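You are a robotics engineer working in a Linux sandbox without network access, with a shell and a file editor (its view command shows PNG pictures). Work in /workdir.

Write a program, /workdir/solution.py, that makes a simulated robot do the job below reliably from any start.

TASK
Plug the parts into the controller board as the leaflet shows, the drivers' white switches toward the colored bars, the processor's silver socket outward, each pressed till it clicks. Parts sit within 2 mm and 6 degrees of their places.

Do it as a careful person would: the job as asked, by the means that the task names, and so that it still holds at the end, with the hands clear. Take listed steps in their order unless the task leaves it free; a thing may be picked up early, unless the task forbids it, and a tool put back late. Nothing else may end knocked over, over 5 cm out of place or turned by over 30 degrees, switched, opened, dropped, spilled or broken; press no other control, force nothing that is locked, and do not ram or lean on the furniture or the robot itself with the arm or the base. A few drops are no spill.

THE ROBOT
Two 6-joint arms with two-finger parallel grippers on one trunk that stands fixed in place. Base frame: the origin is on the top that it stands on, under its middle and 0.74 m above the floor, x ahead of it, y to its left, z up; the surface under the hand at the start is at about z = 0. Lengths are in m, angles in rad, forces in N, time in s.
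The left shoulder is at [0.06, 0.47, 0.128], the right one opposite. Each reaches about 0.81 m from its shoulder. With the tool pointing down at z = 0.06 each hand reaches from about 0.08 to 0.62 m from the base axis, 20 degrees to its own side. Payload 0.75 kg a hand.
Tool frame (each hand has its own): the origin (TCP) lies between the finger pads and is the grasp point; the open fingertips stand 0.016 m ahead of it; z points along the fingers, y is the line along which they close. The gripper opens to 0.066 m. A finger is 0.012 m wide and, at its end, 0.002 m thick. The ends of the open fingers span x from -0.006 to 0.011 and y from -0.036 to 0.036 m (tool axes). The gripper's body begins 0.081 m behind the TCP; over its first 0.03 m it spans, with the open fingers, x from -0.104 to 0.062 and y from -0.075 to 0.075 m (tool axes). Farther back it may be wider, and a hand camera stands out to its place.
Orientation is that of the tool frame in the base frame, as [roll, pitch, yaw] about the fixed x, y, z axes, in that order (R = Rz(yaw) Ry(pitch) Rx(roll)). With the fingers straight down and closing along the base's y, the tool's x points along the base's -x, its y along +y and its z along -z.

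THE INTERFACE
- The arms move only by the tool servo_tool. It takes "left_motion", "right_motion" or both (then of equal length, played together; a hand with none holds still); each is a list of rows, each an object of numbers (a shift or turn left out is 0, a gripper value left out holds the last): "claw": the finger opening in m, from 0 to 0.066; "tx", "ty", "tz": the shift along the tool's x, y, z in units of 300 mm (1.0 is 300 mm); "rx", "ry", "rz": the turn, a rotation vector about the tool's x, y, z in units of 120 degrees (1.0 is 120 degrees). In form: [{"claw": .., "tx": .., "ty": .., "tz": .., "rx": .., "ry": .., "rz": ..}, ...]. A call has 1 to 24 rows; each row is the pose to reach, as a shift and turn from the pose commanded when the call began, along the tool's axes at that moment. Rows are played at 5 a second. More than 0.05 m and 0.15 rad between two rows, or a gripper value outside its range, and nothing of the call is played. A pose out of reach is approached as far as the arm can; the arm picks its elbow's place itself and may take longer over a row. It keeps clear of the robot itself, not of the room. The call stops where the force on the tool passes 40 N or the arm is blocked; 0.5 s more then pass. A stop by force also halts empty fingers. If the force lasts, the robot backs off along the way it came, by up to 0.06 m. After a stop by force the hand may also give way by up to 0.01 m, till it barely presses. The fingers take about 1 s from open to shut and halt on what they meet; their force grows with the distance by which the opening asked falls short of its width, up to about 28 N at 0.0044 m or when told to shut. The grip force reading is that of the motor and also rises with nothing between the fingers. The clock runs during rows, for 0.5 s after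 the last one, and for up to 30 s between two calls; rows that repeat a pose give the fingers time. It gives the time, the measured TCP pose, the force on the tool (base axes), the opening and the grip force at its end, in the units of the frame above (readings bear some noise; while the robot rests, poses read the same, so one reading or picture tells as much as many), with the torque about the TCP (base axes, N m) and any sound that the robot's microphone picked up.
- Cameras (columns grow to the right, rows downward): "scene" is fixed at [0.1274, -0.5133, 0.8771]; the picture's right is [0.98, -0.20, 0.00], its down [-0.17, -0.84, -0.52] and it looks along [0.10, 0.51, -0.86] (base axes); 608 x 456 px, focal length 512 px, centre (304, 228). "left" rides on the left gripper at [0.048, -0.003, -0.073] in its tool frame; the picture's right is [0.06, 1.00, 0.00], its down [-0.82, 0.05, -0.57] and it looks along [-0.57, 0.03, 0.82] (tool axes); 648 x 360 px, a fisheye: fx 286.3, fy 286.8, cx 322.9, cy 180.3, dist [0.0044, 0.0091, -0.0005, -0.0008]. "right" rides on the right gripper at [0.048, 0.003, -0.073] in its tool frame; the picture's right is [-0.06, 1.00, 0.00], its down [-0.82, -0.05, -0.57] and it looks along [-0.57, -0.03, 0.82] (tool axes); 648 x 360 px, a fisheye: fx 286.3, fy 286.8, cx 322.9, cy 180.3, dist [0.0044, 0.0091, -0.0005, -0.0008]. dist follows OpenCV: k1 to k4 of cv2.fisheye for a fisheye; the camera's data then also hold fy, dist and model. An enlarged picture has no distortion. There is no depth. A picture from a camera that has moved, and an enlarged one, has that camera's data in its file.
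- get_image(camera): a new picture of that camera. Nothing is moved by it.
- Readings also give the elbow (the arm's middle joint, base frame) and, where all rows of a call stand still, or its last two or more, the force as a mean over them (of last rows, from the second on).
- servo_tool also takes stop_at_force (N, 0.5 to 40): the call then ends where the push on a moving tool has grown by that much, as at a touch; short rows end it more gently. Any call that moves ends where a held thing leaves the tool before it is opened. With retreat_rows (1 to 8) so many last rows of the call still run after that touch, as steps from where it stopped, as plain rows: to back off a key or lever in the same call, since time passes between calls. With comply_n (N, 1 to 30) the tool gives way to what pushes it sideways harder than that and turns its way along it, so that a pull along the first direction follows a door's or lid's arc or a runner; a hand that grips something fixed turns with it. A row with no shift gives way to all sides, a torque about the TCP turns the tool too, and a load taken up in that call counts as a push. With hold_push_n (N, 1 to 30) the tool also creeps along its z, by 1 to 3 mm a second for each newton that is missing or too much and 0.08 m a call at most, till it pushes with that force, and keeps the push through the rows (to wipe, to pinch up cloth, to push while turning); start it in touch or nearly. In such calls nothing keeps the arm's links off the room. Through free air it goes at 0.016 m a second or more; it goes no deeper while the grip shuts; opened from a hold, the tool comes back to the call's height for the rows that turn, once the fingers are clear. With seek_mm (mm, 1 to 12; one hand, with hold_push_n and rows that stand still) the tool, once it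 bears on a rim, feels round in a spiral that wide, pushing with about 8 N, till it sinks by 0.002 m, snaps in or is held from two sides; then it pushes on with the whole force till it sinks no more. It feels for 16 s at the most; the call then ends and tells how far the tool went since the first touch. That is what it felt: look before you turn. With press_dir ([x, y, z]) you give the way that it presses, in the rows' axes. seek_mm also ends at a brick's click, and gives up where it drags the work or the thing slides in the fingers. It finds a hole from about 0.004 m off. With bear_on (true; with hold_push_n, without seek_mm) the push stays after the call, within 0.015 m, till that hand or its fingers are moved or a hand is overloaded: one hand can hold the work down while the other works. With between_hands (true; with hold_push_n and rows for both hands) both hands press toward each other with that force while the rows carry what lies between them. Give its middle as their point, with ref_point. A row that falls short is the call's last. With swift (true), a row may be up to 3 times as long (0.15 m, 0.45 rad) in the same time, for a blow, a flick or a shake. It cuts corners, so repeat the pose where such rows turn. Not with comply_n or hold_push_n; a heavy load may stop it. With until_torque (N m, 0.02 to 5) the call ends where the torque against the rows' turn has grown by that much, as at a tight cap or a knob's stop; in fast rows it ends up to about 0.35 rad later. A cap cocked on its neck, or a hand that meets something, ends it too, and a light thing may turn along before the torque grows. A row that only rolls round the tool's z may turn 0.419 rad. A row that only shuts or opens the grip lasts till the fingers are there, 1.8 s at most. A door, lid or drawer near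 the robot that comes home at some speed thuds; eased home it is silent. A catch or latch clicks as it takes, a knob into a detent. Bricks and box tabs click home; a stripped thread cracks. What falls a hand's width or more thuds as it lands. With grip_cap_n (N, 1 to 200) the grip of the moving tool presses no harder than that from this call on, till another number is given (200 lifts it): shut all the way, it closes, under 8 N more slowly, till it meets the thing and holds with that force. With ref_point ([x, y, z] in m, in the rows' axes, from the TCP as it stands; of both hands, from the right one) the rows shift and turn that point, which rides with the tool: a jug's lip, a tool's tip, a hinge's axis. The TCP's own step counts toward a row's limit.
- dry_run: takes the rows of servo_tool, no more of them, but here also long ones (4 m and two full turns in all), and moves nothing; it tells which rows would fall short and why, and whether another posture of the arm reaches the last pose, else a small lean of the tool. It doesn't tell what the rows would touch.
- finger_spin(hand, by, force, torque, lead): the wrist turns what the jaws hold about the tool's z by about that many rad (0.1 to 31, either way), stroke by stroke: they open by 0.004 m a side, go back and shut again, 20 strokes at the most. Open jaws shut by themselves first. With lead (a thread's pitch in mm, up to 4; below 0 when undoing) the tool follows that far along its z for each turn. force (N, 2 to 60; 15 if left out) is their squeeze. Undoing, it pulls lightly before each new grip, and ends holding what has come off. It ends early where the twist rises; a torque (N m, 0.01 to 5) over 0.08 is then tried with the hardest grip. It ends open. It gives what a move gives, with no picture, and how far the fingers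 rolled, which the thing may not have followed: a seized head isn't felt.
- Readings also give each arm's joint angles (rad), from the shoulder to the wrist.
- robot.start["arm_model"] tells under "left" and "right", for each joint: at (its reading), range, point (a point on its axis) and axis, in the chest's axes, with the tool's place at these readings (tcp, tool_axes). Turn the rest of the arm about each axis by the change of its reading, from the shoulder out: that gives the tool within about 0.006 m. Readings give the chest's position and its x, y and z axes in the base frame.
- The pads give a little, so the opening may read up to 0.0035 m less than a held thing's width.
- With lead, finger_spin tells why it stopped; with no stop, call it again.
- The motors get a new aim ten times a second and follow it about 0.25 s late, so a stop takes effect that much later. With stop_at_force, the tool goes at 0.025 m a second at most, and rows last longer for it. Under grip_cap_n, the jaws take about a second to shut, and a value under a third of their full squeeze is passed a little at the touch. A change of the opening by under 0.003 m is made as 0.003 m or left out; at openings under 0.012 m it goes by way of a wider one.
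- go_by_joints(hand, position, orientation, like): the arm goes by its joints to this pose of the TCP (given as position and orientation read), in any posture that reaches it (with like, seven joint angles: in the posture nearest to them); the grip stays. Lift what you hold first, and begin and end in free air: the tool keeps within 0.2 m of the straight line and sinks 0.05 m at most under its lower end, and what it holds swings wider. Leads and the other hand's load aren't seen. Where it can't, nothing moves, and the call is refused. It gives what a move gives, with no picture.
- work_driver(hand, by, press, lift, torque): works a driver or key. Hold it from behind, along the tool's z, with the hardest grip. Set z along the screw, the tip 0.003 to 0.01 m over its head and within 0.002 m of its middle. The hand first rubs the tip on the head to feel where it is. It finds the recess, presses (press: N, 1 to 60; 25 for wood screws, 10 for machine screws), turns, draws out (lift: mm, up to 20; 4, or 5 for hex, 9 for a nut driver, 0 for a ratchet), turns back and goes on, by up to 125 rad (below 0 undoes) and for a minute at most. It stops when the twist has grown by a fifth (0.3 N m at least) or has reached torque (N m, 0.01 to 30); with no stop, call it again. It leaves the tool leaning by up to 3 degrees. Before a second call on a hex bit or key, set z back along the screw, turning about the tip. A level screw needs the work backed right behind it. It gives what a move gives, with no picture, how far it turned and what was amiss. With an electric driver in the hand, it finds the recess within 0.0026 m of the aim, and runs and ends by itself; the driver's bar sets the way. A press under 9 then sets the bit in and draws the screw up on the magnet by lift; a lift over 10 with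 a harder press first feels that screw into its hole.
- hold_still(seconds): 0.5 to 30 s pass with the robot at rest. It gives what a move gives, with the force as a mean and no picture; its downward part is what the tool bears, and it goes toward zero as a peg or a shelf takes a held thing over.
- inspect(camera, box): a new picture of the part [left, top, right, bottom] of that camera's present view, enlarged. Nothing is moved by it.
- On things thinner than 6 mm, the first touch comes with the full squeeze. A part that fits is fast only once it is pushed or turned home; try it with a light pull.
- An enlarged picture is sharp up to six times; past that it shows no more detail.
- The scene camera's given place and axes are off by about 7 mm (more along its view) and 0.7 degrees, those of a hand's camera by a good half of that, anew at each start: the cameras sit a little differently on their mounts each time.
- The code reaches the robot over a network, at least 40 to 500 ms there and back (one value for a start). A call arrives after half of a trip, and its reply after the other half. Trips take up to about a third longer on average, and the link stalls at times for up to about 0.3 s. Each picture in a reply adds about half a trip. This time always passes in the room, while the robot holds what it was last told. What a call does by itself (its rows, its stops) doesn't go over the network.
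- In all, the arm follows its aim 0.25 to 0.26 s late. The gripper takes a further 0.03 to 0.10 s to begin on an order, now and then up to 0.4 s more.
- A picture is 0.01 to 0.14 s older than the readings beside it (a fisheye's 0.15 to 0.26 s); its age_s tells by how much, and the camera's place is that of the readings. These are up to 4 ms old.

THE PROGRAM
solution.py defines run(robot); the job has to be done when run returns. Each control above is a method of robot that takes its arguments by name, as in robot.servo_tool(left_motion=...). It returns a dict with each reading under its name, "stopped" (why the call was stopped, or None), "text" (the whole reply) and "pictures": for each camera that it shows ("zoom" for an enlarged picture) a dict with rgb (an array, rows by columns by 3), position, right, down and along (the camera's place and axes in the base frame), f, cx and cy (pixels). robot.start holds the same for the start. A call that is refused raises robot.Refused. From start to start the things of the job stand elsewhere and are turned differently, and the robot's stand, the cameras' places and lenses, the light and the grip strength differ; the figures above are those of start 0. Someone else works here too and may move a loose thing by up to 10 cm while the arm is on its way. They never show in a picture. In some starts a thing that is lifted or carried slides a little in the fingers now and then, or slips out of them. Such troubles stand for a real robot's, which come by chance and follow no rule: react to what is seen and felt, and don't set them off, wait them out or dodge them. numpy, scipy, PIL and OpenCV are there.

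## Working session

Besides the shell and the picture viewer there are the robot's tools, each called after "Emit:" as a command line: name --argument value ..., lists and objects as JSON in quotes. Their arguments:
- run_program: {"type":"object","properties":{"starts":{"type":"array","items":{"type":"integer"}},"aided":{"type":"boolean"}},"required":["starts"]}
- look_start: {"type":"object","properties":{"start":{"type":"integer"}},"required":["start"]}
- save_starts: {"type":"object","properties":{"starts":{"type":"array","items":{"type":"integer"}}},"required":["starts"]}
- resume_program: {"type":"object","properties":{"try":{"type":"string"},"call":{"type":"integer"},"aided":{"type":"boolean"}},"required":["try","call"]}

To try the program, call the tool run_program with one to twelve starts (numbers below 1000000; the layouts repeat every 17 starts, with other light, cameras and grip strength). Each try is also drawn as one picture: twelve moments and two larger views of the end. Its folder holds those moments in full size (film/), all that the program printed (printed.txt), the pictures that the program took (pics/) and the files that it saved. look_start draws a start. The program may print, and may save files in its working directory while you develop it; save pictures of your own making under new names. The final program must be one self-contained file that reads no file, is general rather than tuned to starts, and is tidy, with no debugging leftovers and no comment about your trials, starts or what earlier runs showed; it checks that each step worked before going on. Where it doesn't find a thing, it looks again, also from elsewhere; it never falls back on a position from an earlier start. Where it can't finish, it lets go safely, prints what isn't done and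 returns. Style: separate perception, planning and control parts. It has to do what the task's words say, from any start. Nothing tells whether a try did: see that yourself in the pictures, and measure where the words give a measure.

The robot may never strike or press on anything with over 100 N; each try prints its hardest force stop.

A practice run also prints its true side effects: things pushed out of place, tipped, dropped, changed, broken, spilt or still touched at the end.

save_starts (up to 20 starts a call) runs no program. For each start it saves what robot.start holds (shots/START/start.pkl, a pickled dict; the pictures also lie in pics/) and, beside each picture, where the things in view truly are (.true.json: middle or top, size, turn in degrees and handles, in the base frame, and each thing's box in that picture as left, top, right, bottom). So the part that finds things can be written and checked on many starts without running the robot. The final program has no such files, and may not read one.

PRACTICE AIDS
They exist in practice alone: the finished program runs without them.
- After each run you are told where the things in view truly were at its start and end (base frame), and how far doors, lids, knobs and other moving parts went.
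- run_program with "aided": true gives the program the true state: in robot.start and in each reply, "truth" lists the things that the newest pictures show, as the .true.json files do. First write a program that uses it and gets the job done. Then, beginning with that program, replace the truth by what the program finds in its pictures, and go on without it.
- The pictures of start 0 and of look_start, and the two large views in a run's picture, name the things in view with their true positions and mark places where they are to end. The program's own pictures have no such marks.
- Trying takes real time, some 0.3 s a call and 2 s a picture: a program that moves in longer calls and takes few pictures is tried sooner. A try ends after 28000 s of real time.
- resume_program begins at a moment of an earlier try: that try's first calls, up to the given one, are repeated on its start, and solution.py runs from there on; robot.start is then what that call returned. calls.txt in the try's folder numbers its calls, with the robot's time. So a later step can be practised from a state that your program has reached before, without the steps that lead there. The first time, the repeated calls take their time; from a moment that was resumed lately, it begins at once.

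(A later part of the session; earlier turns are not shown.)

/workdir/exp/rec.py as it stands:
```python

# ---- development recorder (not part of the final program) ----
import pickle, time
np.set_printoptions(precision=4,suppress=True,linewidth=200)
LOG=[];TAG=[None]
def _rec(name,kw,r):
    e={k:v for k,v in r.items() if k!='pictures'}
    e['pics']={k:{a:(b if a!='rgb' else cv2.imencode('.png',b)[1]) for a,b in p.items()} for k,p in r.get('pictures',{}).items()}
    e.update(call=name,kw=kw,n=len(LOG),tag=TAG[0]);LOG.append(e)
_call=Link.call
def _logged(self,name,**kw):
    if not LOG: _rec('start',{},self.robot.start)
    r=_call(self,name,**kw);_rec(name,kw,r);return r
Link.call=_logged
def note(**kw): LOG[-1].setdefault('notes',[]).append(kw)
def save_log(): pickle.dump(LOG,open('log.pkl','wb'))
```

View /workdir/tmp/a.png

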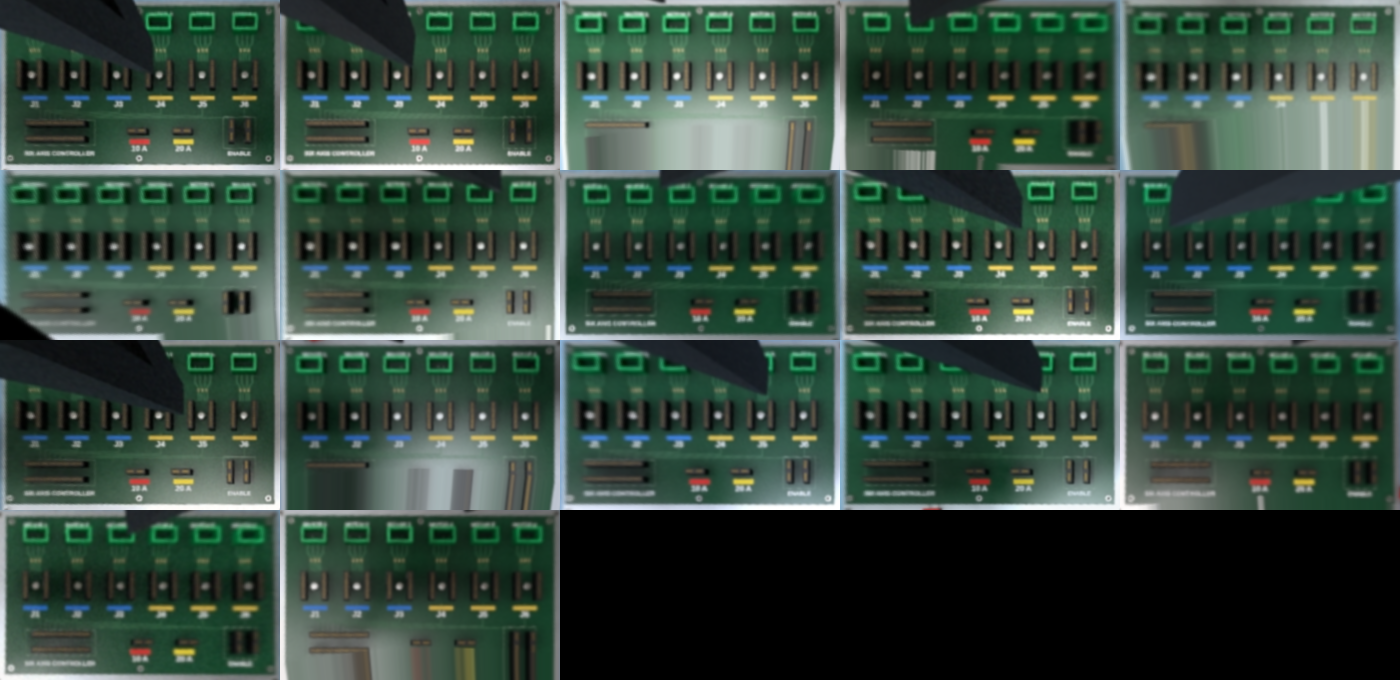

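```bash
cd /workdir && ls -la . src exp && cat mk.sh && wc -l src/*.py
```

```text
.:
total 152
drwxr-xr-x 10 agent agent  4096 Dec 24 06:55 .
drwxr-xr-x 22 root  root   4096 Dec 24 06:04 ..
drwxr-xr-x  2 agent agent  4096 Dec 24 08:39 __pycache__
drwxr-xr-x  2 agent agent  4096 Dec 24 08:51 exp
-rwxr-xr-x  1 agent agent   238 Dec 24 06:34 mk.sh
-rw-r--r--  1 agent agent   642 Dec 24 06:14 mont.py
drwxr-xr-x  2 agent agent  4096 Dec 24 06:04 pics
drwxr-xr-x 24 agent agent  4096 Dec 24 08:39 runs
drwxr-xr-x 19 agent agent  4096 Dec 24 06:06 shots
-rw-r--r--  1 agent agent 95068 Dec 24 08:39 solution.py
drwxr-xr-x  2 agent agent  4096 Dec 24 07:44 src
drwxr-xr-x  3 agent agent  4096 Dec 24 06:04 start0
drwxr-xr-x  2 agent agent  4096 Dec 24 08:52 tmp

exp:
total 232
drwxr-xr-x  2 agent agent 4096 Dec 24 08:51 .
drwxr-xr-x 10 agent agent 4096 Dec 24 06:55 ..
-rw-r--r--  1 agent agent 3277 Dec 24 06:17 base.py
-rw-r--r--  1 agent agent 1065 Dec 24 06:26 cb.py
-rw-r--r--  1 agent agent 1729 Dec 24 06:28 cp.py
-rw-r--r--  1 agent agent 1021 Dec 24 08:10 d1.py
-rw-r--r--  1 agent agent  942 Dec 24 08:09 d2.py
-rw-r--r--  1 agent agent  429 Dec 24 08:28 d3.py
-rw-r--r--  1 agent agent  568 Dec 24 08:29 d4.py
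-rw-r--r--  1 agent agent  414 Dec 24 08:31 d5.py
-rw-r--r--  1 agent agent  448 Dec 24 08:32 d6.py
-rw-r--r--  1 agent agent  137 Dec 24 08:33 d7.py
-rw-r--r--  1 agent agent  702 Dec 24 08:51 d8.py
-rw-r--r--  1 agent agent  796 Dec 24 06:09 e1.py
-rw-r--r--  1 agent agent 1430 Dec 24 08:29 e10.py
-rw-r--r--  1 agent agent 1390 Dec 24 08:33 e11.py
-rw-r--r--  1 agent agent 1271 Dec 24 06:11 e2.py
-rw-r--r--  1 agent agent 1861 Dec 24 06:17 e3.py
-rw-r--r--  1 agent agent 2371 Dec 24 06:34 e4.py
-rw-r--r--  1 agent agent 1008 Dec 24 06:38 e5.py
-rw-r--r--  1 agent agent 4623 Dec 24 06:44 e6.py
-rw-r--r--  1 agent agent 1052 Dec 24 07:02 e7.py
-rw-r--r--  1 agent agent  912 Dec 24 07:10 e8.py
-rw-r--r--  1 agent agent 1326 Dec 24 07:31 e9.py
-rw-r--r--  1 agent agent 1240 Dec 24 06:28 fg.py
-rw-r--r--  1 agent agent 2813 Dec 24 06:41 fg2.py
-rw-r--r--  1 agent agent  880 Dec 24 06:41 fg3.py
-rw-r--r--  1 agent agent 1523 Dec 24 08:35 ik1.py
-rw-r--r--  1 agent agent 1783 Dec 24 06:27 ke.py
-rw-r--r--  1 agent agent 1295 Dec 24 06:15 kin.py
-rw-r--r--  1 agent agent 3516 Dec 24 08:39 lab.py
-rw-r--r--  1 agent agent 1431 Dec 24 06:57 lg.py
-rw-r--r--  1 agent agent 1004 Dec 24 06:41 lib.py
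-rw-r--r--  1 agent agent   65 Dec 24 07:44 main.py
-rw-r--r--  1 agent agent 1042 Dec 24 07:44 notes.py
-rw-r--r--  1 agent agent 1757 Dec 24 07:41 pl.py
-rw-r--r--  1 agent agent 5858 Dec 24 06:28 pm.py
-rw-r--r--  1 agent agent 4535 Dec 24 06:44 pp.py
-rw-r--r--  1 agent agent 1159 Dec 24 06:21 r1.py
-rw-r--r--  1 agent agent  710 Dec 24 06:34 rec.py
-rw-r--r--  1 agent agent 2216 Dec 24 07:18 sv.py
-rw-r--r--  1 agent agent 1511 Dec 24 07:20 sv2.py
-rw-r--r--  1 agent agent  779 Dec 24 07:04 t7.py
-rw-r--r--  1 agent agent 1595 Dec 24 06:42 tc.py
-rw-r--r--  1 agent agent  780 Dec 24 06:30 tk.py
-rw-r--r--  1 agent agent  800 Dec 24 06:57 tq.py
-rw-r--r--  1 agent agent  338 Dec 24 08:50 tr.py
-rw-r--r--  1 agent agent  238 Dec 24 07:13 v1.py
-rw-r--r--  1 agent agent  882 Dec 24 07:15 v2.py
-rw-r--r--  1 agent agent 1570 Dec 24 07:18 v3.py
-rw-r--r--  1 agent agent  262 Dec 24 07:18 v4.py
-rw-r--r--  1 agent agent  510 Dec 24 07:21 v5.py
-rw-r--r--  1 agent agent 1650 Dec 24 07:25 v6.py
-rw-r--r--  1 agent agent  492 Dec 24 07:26 v7.py
-rw-r--r--  1 agent agent  368 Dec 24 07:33 v8.py

src:
total 120
drwxr-xr-x  2 agent agent  4096 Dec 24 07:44 .
drwxr-xr-x 10 agent agent  4096 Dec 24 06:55 ..
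-rw-r--r--  1 agent agent  2658 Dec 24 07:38 a_geom.py
-rw-r--r--  1 agent agent  6946 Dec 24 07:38 b_shape.py
-rw-r--r--  1 agent agent  7478 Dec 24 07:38 c_models.py
-rw-r--r--  1 agent agent  8676 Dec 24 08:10 d_fit.py
-rw-r--r--  1 agent agent  4194 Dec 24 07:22 e_match.py
-rw-r--r--  1 agent agent  5367 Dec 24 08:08 f_calib.py
-rw-r--r--  1 agent agent 11807 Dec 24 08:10 g_scene.py
-rw-r--r--  1 agent agent  2407 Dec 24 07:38 h_chain.py
-rw-r--r--  1 agent agent  6545 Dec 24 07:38 i_room.py
-rw-r--r--  1 agent agent 10232 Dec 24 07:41 j_plan.py
-rw-r--r--  1 agent agent  7372 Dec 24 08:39 m_arm.py
-rw-r--r--  1 agent agent  5527 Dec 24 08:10 n_eyes.py
-rw-r--r--  1 agent agent 11568 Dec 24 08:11 p_job.py
#!/bin/bash
# mk.sh exp/eN.py : experiment build ; mk.sh : final build
cd /workdir
if [ -z "$1" ]; then cat src/*.py > solution.py; else cat src/*.py exp/rec.py "$@" > solution.py; fi
python -m py_compile solution.py && wc -l solution.py
   94 src/a_geom.py
  126 src/b_shape.py
  152 src/c_models.py
  159 src/d_fit.py
   77 src/e_match.py
  110 src/f_calib.py
  240 src/g_scene.py
   48 src/h_chain.py
  129 src/i_room.py
  179 src/j_plan.py
  152 src/m_arm.py
  102 src/n_eyes.py
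  213 src/p_job.py
 1781 total
```

```bash
cd /workdir && cat src/a_geom.py src/b_shape.py src/c_models.py
```

```text
import itertools
from dataclasses import dataclass
from functools import lru_cache

import cv2
import numpy as np
from scipy.spatial import ConvexHull
from scipy.spatial.transform import Rotation

MM = 0.001
DEG = np.pi / 180
X, Y, Z = np.eye(3)


# ======================================================================================
# Geometry
# ======================================================================================

def turn(axis, angle=1.0):
    return cv2.Rodrigues(np.asarray(axis, float) * angle)[0]


def about_x(angle):
    cos, sin = np.cos(angle), np.sin(angle)
    return np.array([[1, 0, 0], [0, cos, -sin], [0, sin, cos]])


def about_y(angle):
    cos, sin = np.cos(angle), np.sin(angle)
    return np.array([[cos, 0, sin], [0, 1, 0], [-sin, 0, cos]])


def about_z(angle):
    cos, sin = np.cos(angle), np.sin(angle)
    return np.array([[cos, -sin, 0], [sin, cos, 0], [0, 0, 1]])


def turn_vector(rotation):
    return Rotation.from_matrix(rotation).as_rotvec()


def pose(position=(0, 0, 0), rotation=None):
    matrix = np.eye(4)
    matrix[:3, 3] = position
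    if rotation is not None:
        matrix[:3, :3] = rotation
    return matrix


def inverse(matrix):
    return pose(-matrix[:3, :3].T @ matrix[:3, 3], matrix[:3, :3].T)


def apply(matrix, points):
    return np.asarray(points) @ matrix[:3, :3].T + matrix[:3, 3]


def shifted(matrix, shift):
    return pose(matrix[:3, 3] + shift, matrix[:3, :3])


def nudged(matrix, step):
    """The pose after a shift and a turn about its own origin, both in the outer axes."""
    return pose(matrix[:3, 3] + step[:3], turn(step[3:]) @ matrix[:3, :3])


def step_between(start, goal):
    return np.r_[goal[:3, 3] - start[:3, 3], turn_vector(goal[:3, :3] @ start[:3, :3].T)]


def gap(start, goal):
    """Distance and angle between two poses."""
    step = step_between(start, goal)
    return np.linalg.norm(step[:3]), np.linalg.norm(step[3:])


def unit(vectors):
    return vectors / np.maximum(np.linalg.norm(vectors, axis=-1, keepdims=True), 1e-12)


def heading(vector):
    return np.arctan2(vector[1], vector[0])


def stiffness(shift_sigma, turn_sigma):
    """Information matrix of a pose that is known within these standard deviations."""
    return np.diag(1 / np.r_[np.ones(3) * shift_sigma, np.ones(3) * turn_sigma] ** 2)


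def levelled(seen, rest):
    """The pose `rest` slid and turned on the table so as to lie nearest to `seen`."""
    relative = seen[:3, :3] @ rest[:3, :3].T
    yaw = np.arctan2(relative[1, 0] - relative[0, 1], relative[0, 0] + relative[1, 1])
    return pose((seen[0, 3], seen[1, 3], rest[2, 3]), turn(Z, yaw) @ rest[:3, :3])


# ======================================================================================
# Models: things made of coloured boxes
# ======================================================================================

COLOURS = {
    "table": (125, 170, 210), "green": (45, 175, 95), "pcb": (35, 85, 50), "black": (42, 42, 45),
    "white": (205, 205, 210), "steel": (150, 148, 145), "brass": (125, 100, 50), "blue": (8, 60, 160),
    "gold": (190, 135, 30), "red": (185, 35, 42), "yellow": (215, 190, 35), "sky": (55, 120, 220),
    "sand": (205, 165, 70), "plate": (185, 185, 195), "copper": (200, 165, 115),
}


def box(colour, x, y, z, size_x, size_y, bevel=0.0, disc=False):
    """A box in mm: the middle of its footprint, its range of heights and its footprint's size.

    A box that is flat along one axis is a print on a face."""
    return ((x - size_x / 2, y - size_y / 2, z[0]), (x + size_x / 2, y + size_y / 2, z[-1]), colour, bevel, disc)


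def row(count, pitch):
    return (np.arange(count) - (count - 1) / 2) * pitch


class Shape:
    """Boxes along the axes of one frame, with points sampled on their edges."""

    def __init__(self, boxes, spacing=0.8):
        self.boxes = boxes
        self.low = np.array([b[0] for b in boxes], float) * MM
        self.high = np.array([b[1] for b in boxes], float) * MM
        self.colour = np.array([COLOURS[b[2]] for b in boxes], float)
        self.bevel = np.array([b[3] for b in boxes]) * MM
        self.disc = np.array([b[4] for b in boxes])
        self.solid = (self.high - self.low).min(axis=1) > 0
        self.corners = np.array([c for i in np.flatnonzero(self.solid)
                                 for c in itertools.product(*zip(self.low[i], self.high[i]))])
        self.middle = (self.corners.min(axis=0) + self.corners.max(axis=0)) / 2
        self.radius = np.linalg.norm(self.corners - self.middle, axis=1).max()
        samples = [(i, *edge) for i in range(len(boxes)) for edge in self._edges(i, spacing * MM)]
        self.owner = np.concatenate([np.full(len(share), i) for i, share, _ in samples])
        self.share = np.concatenate([share for _, share, _ in samples])
        self.tangent = np.concatenate([np.broadcast_to(tangent, share.shape) for _, share, tangent in samples])
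        self.points = self.low[self.owner] + self.share * (self.high - self.low)[self.owner]

    def _edges(self, index, spacing):
        """Each edge's samples as shares of the box's size, with the edge's direction."""
        size = self.high[index] - self.low[index]
        if self.disc[index]:
            angle = np.linspace(0, 2 * np.pi, max(8, int(np.pi * size[0] / spacing)), endpoint=False)
            cos, sin, one = np.cos(angle), np.sin(angle), np.ones_like(angle)
            yield np.c_[(1 + cos) / 2, (1 + sin) / 2, one], np.c_[-sin, cos, 0 * one]
            return
        for axis in np.flatnonzero(size > 0.9 * MM):
            stride = spacing * max(1.0, size[axis] / (40 * spacing))
            count = max(1, int(round(size[axis] / stride)) - 1)
            others = [k for k in range(3) if k != axis]
            for ends in itertools.product(*[(0, 1) if size[k] > 0 else (0,) for k in others]):
                share = np.empty((count, 3))
                share[:, axis] = np.arange(1, count + 1) / (count + 1)
                share[:, others] = ends
                yield share, np.eye(3)[axis]

    def cast(self, origin, rays, prints=False):
        """For each ray: how far along it the first box lies, which box (-1: none) and which face axis."""
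        rays = np.where(np.abs(rays) < 1e-9, 1e-9, rays)
        reach = np.full(len(rays), np.inf)
        which = np.full(len(rays), -1)
        face = np.zeros(len(rays), int)
        ray_x, ray_y, ray_z = 1 / rays.T
        for i in np.flatnonzero(self.solid | prints):
            pad = 0 if self.solid[i] else 0.02 * MM * (1 + i / len(self.solid))
            low, high = self.low[i] - pad - origin, self.high[i] + pad - origin
            ends = [(low[k] * r, high[k] * r) for k, r in enumerate((ray_x, ray_y, ray_z))]
            entry = [np.minimum(a, b) for a, b in ends]
            near = np.maximum(np.maximum(entry[0], entry[1]), entry[2])
            far = np.minimum(np.minimum(np.maximum(*ends[0]), np.maximum(*ends[1])), np.maximum(*ends[2]))
            hit = np.flatnonzero((near <= far) & (near > 0) & (near < reach))
            if self.disc[i]:
                radial = (near[hit, None] * rays[hit] - (low + high) / 2)[:, :2]
                hit = hit[np.linalg.norm(radial, axis=1) < (high[0] - low[0]) / 2]
            reach[hit], which[hit] = near[hit], i
            face[hit] = np.argmax([e[hit] for e in entry], axis=0)
        return reach, which, face

    def holds(self, points):
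        return np.any(np.all((points[:, None] > self.low) & (points[:, None] < self.high), axis=2))

    def outline_points(self, eye):
        """The edge samples, moved onto the rounded edges as they show from this eye point."""
        outward = np.where((self.share == 0) | (self.share == 1), 2 * self.share - 1, 0)
        across = unit(np.cross(self.tangent, self.points - eye))
        across *= np.where(np.sum(across * outward, axis=1) < 0, -1, 1)[:, None]
        is_outline = np.all(across * outward >= -1e-9, axis=1)
        normal = np.where(is_outline[:, None], across, unit(outward))
        return self.points + self.bevel[self.owner, None] * (normal - outward)


class Wedges:
    """Dark tapered bars, each given by the corners of its two ends. Only their outline counts as an edge."""

    def __init__(self, bars, sampled=1.0):
        self.planes = [ConvexHull(np.vstack(bar)).equations for bar in bars]
        self.solid = np.ones(len(bars), bool)
        self.colour = np.full((len(bars), 3), 30.0)
        lines = []
        for i, (tip, base) in enumerate(bars):
            for k in range(4):
                lines += [(i, tip[k], tip[k - 1], 10), (i, tip[k], tip[k] + sampled * (base[k] - tip[k]), 40)]
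        self.owner = np.concatenate([np.full(count, i) for i, _, _, count in lines])
        self.points = np.concatenate([np.linspace(a, b, count + 2)[1:-1] for _, a, b, count in lines])
        self.tangent = np.concatenate([np.tile(unit(b - a), (count, 1)) for _, a, b, count in lines])

    def cast(self, origin, rays, prints=False):
        reach, which = np.full(len(rays), np.inf), np.full(len(rays), -1)
        for i, planes in enumerate(self.planes):
            slope = rays @ planes[:, :3].T
            along = -(planes[:, :3] @ origin + planes[:, 3]) / np.where(slope == 0, 1e-12, slope)
            near, far = np.where(slope < 0, along, -np.inf).max(axis=1), np.where(slope < 0, np.inf, along).min(axis=1)
            hit = (near <= far) & (near > 0) & (near < reach)
            reach[hit], which[hit] = near[hit], i
        return reach, which, np.zeros(len(rays), int)

    def outline_points(self, eye):
        return self.points


def pin_rows(count, half_gap, along_x):
    """Two header strips with their pins, under a small circuit board."""
    boxes = []
    for side in (-half_gap, half_gap):
        parts = [("black", 0, (6, 8.5), 2.54 * count, 2.5)] + [("brass", at, (0, 6), 0.8, 0.8) for at in row(count, 2.54)]
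        for colour, at, z, length, width in parts:
            boxes.append(box(colour, at, side, z, length, width) if along_x else box(colour, side, at, z, width, length))
    return boxes


def block_boxes():
    boxes = [box("green", 0, 0, (7.8, 21.7), 21, 13.9, 0.8), box("green", 0, 0, (0, 7.8), 18.9, 9.8, 0.6)]
    for x in row(4, 5.08):
        boxes += [box("steel", x, 0, (21.7,), 3.7, 3.7, disc=True), box("black", x, 0, (21.7,), 0.66, 3)]
        boxes += [box("black", x, y, (11.3, 16.4), 3.4, 0) for y in (-6.95, 6.95)]
    return boxes


def driver_boxes(colour, top):
    return ([box("black", 0, 0, (8.5, 10.1), 24, 32), box(colour, 0, 4.5, (10.1, 12.7), 18.1, 21),
             box("white", 0, -12.05, (10.1, 14.1), 12.1, 6.05, 0.4)]
            + [box(colour, x, 4.5, (12.7, top), 1.5, 21) for x in row(6, 3.32)]
            + [box("black", x, -12.05, (14.1,), 1.65, 1.65) for x in row(3, 3.5)] + pin_rows(10, 10.16, False))


def processor_boxes():
    return [box("red", 0, 0, (8.5, 10.1), 62, 19.7), box("steel", -20.55, 0, (10.1, 23.5), 21, 15.9, 0.4),
            box("black", 4, 0, (10.1, 11.3), 12, 12), box("black", 18.5, 0, (10.1, 10.9), 5.7, 5.7),
            box("white", 26, 0, (10.1, 12.2), 4.1, 4.1)] + pin_rows(22, 7.62, True)


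def relay_boxes():
    return ([box("black", 0, 0, (10.1, 35.9), 25.9, 25.8, 1.0), box("white", 0, 0, (35.9,), 18.3, 8.2)]
            + [box("steel", x, y, (0, 10.1), 0.8, 6.4) for x in (-8, 8) for y in (-6, 6)])


def fuse_boxes(colour):
    return ([box(colour, 0, 0, (6.6, 16.9), 18, 4.6, 0.6), box(colour, 0, 0, (16.9, 19.1), 19.1, 5.2, 0.6)]
            + [box("steel", x, 0, (0, 6.6), 5.3, 0.7) for x in (-4.7, 4.7)])


PCB_TOP = 11.6
COLUMNS = row(6, 42)


def board_boxes(contacts=True):
    """The board's frame: x from J1 to J6, y toward the motor sockets, z up from the table."""
    level = (PCB_TOP,)
    boxes = [box("plate", 0, 0, (0, 2), 294, 184), box("pcb", 0, 0, (PCB_TOP - 1.6, PCB_TOP), 269.8, 159.8)]
    boxes += [box("white", x, y, (PCB_TOP + 1.2,), 5.6, 5.6, disc=True) for x in (-129, 0, 129) for y in (-74, 74)]

    def socket(x, y, size, height, holes, hole_size):
        boxes.append(box("black", x, y, (PCB_TOP, PCB_TOP + height), *size))
        if contacts:
            boxes.extend(box("brass", x + a, y + b, (PCB_TOP + height,), *hole_size) for a, b in holes)

    for number, x in enumerate(COLUMNS):
        boxes += [box("sky" if number < 3 else "sand", x, -13, level, 24.15, 4.15),
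                  box("white", x, 8, (PCB_TOP + 5.3,), 6.5, 6.5, disc=True)]
        for side in (-1, 1):
            wall = (PCB_TOP, PCB_TOP + 9)
            boxes += [box("green", x, 58 + side * 6.47, wall, 24.2, 2.3), box("green", x + side * 10.95, 58, wall, 2.3, 15.24)]
            socket(x + side * 10.16, 8, (5.6, 28.2), 8.5, [(0, b) for b in row(10, 2.54)], (1.8, 1.8))
    for side in (-1, 1):
        socket(-80, -48 + side * 7.62, (58.7, 5.6), 8.5, [(a, 0) for a in row(22, 2.54)], (1.8, 1.8))
        socket(100 + side * 8, -48, (5.6, 23), 11, [(0, -6), (0, 6)], (2, 7.5))
    for x, colour in ((0, "red"), (44, "yellow")):
        socket(x, -48, (19.2, 5.6), 9, [(-4.7, 0), (4.7, 0)], (6.4, 2))
        boxes.append(box(colour, x, -57, level, 20.15, 5.15))
    return boxes


BOARD = Shape(board_boxes(), spacing=1.5)
PLAIN_BOARD = Shape(board_boxes(contacts=False), spacing=3)

FINGERTIP = np.array([3.5, 0, 16]) * MM


def finger_section(opening, side, back):
    """The corners of a finger's cross-section, this far behind its tip, in the tool's frame."""
    low_x, high_x = -1.5 * MM - 0.373 * back, 8.56 * MM + 0.188 * back
    inner, outer = opening / 2 - 0.12 * MM + 0.103 * back, opening / 2 + 1.33 * MM + 0.456 * back
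    return np.array([(x, side * y, FINGERTIP[2] - back)
                     for x, y in ((low_x, inner), (high_x, inner), (high_x, outer), (low_x, outer))])


def fingers(opening, length=0.04):
    """Both fingers. They toe in, so it is their tips that hold a thing."""
    return Wedges([[finger_section(opening, side, back) for back in (0, length)] for side in (-1, 1)], sampled=0.85)


def resting_poses(shape, symmetric):
    """The ways in which a thing can lie on a table, the steadiest first."""
    weights = np.prod(shape.high - shape.low, axis=1)
    centre = weights @ (shape.low + shape.high) / 2 / weights.sum()
    rests = []
    for *normal, offset in np.unique(ConvexHull(shape.corners).equations.round(5), axis=0):
        rotation = Rotation.align_vectors([-Z], [normal])[0].as_matrix()
        rest = pose(-offset * Z, rotation)
        corners, middle = apply(rest, shape.corners), apply(rest, centre)
        sole = cv2.convexHull(np.float32(corners[corners[:, 2] < 0.02 * MM, :2] / MM))
        steadiness = cv2.pointPolygonTest(sole, tuple(middle[:2] / MM), True) * MM / middle[2]
        twins = [np.array(normal), np.array(normal) * ((-1, -1, 1) if symmetric else 1)]
        if steadiness > 0.12 and all(-other[2, :3] @ twin < 0.99 for _, other in rests for twin in twins):
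            rests.append((steadiness, rest))
    return [rest for _, rest in sorted(rests, key=lambda entry: -entry[0])]


class Kind:
    """A sort of part. Its frame has z up from the tips of its pins, and x and y as on the board."""

    def __init__(self, name, boxes, colour, symmetric, mouth, stroke):
        self.name, self.shape, self.colour = name, Shape(boxes, 0.5 if "fuse" in name else 0.8), colour
        self.symmetric = symmetric        # whether it also fits its socket turned by half a turn
        self.mouth = mouth * MM           # the socket's height over the circuit board
        self.stroke = stroke * MM         # how far the part goes into the socket
        self.rests = resting_poses(self.shape, symmetric)
        self.usual_rest = self.rests[0] if "fuse" in name else np.eye(4)


BLOCK = Kind("terminal block", block_boxes(), "green", True, 9, 7.8)
BLUE_DRIVER = Kind("blue driver", driver_boxes("blue", 27.1), "blue", False, 8.5, 6)
GOLD_DRIVER = Kind("gold driver", driver_boxes("gold", 22.1), "gold", False, 8.5, 6)
PROCESSOR = Kind("processor", processor_boxes(), "red", False, 8.5, 6)
RED_FUSE = Kind("red fuse", fuse_boxes("red"), "red", True, 9, 6.6)
YELLOW_FUSE = Kind("yellow fuse", fuse_boxes("yellow"), "yellow", True, 9, 6.6)
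RELAY = Kind("relay", relay_boxes(), "black", True, 11, 10.1)
KINDS = [BLOCK, BLUE_DRIVER, GOLD_DRIVER, PROCESSOR, RED_FUSE, YELLOW_FUSE, RELAY]


@dataclass(frozen=True, eq=False)
class Slot:
    name: str
    kind: Kind
    x: float
    y: float

    def seat(self, height=0.0):
        """The part's pose on the board, this far above being home."""
        return pose((self.x * MM, self.y * MM, PCB_TOP * MM + self.kind.mouth - self.kind.stroke + height))


LEAFLET_STEPS = [
    [Slot(f"MOTOR {n + 1}", BLOCK, x, 58) for n, x in enumerate(COLUMNS)],
    [Slot(f"J{n + 1}", BLUE_DRIVER, COLUMNS[n], 8) for n in range(3)],
    [Slot(f"J{n + 1}", GOLD_DRIVER, COLUMNS[n], 8) for n in range(3, 6)],
    [Slot("the processor's socket", PROCESSOR, -80, -48)],
    [Slot("10 A", RED_FUSE, 0, -48), Slot("20 A", YELLOW_FUSE, 44, -48)],
    [Slot("the relay's socket", RELAY, 100, -48)],
]
```

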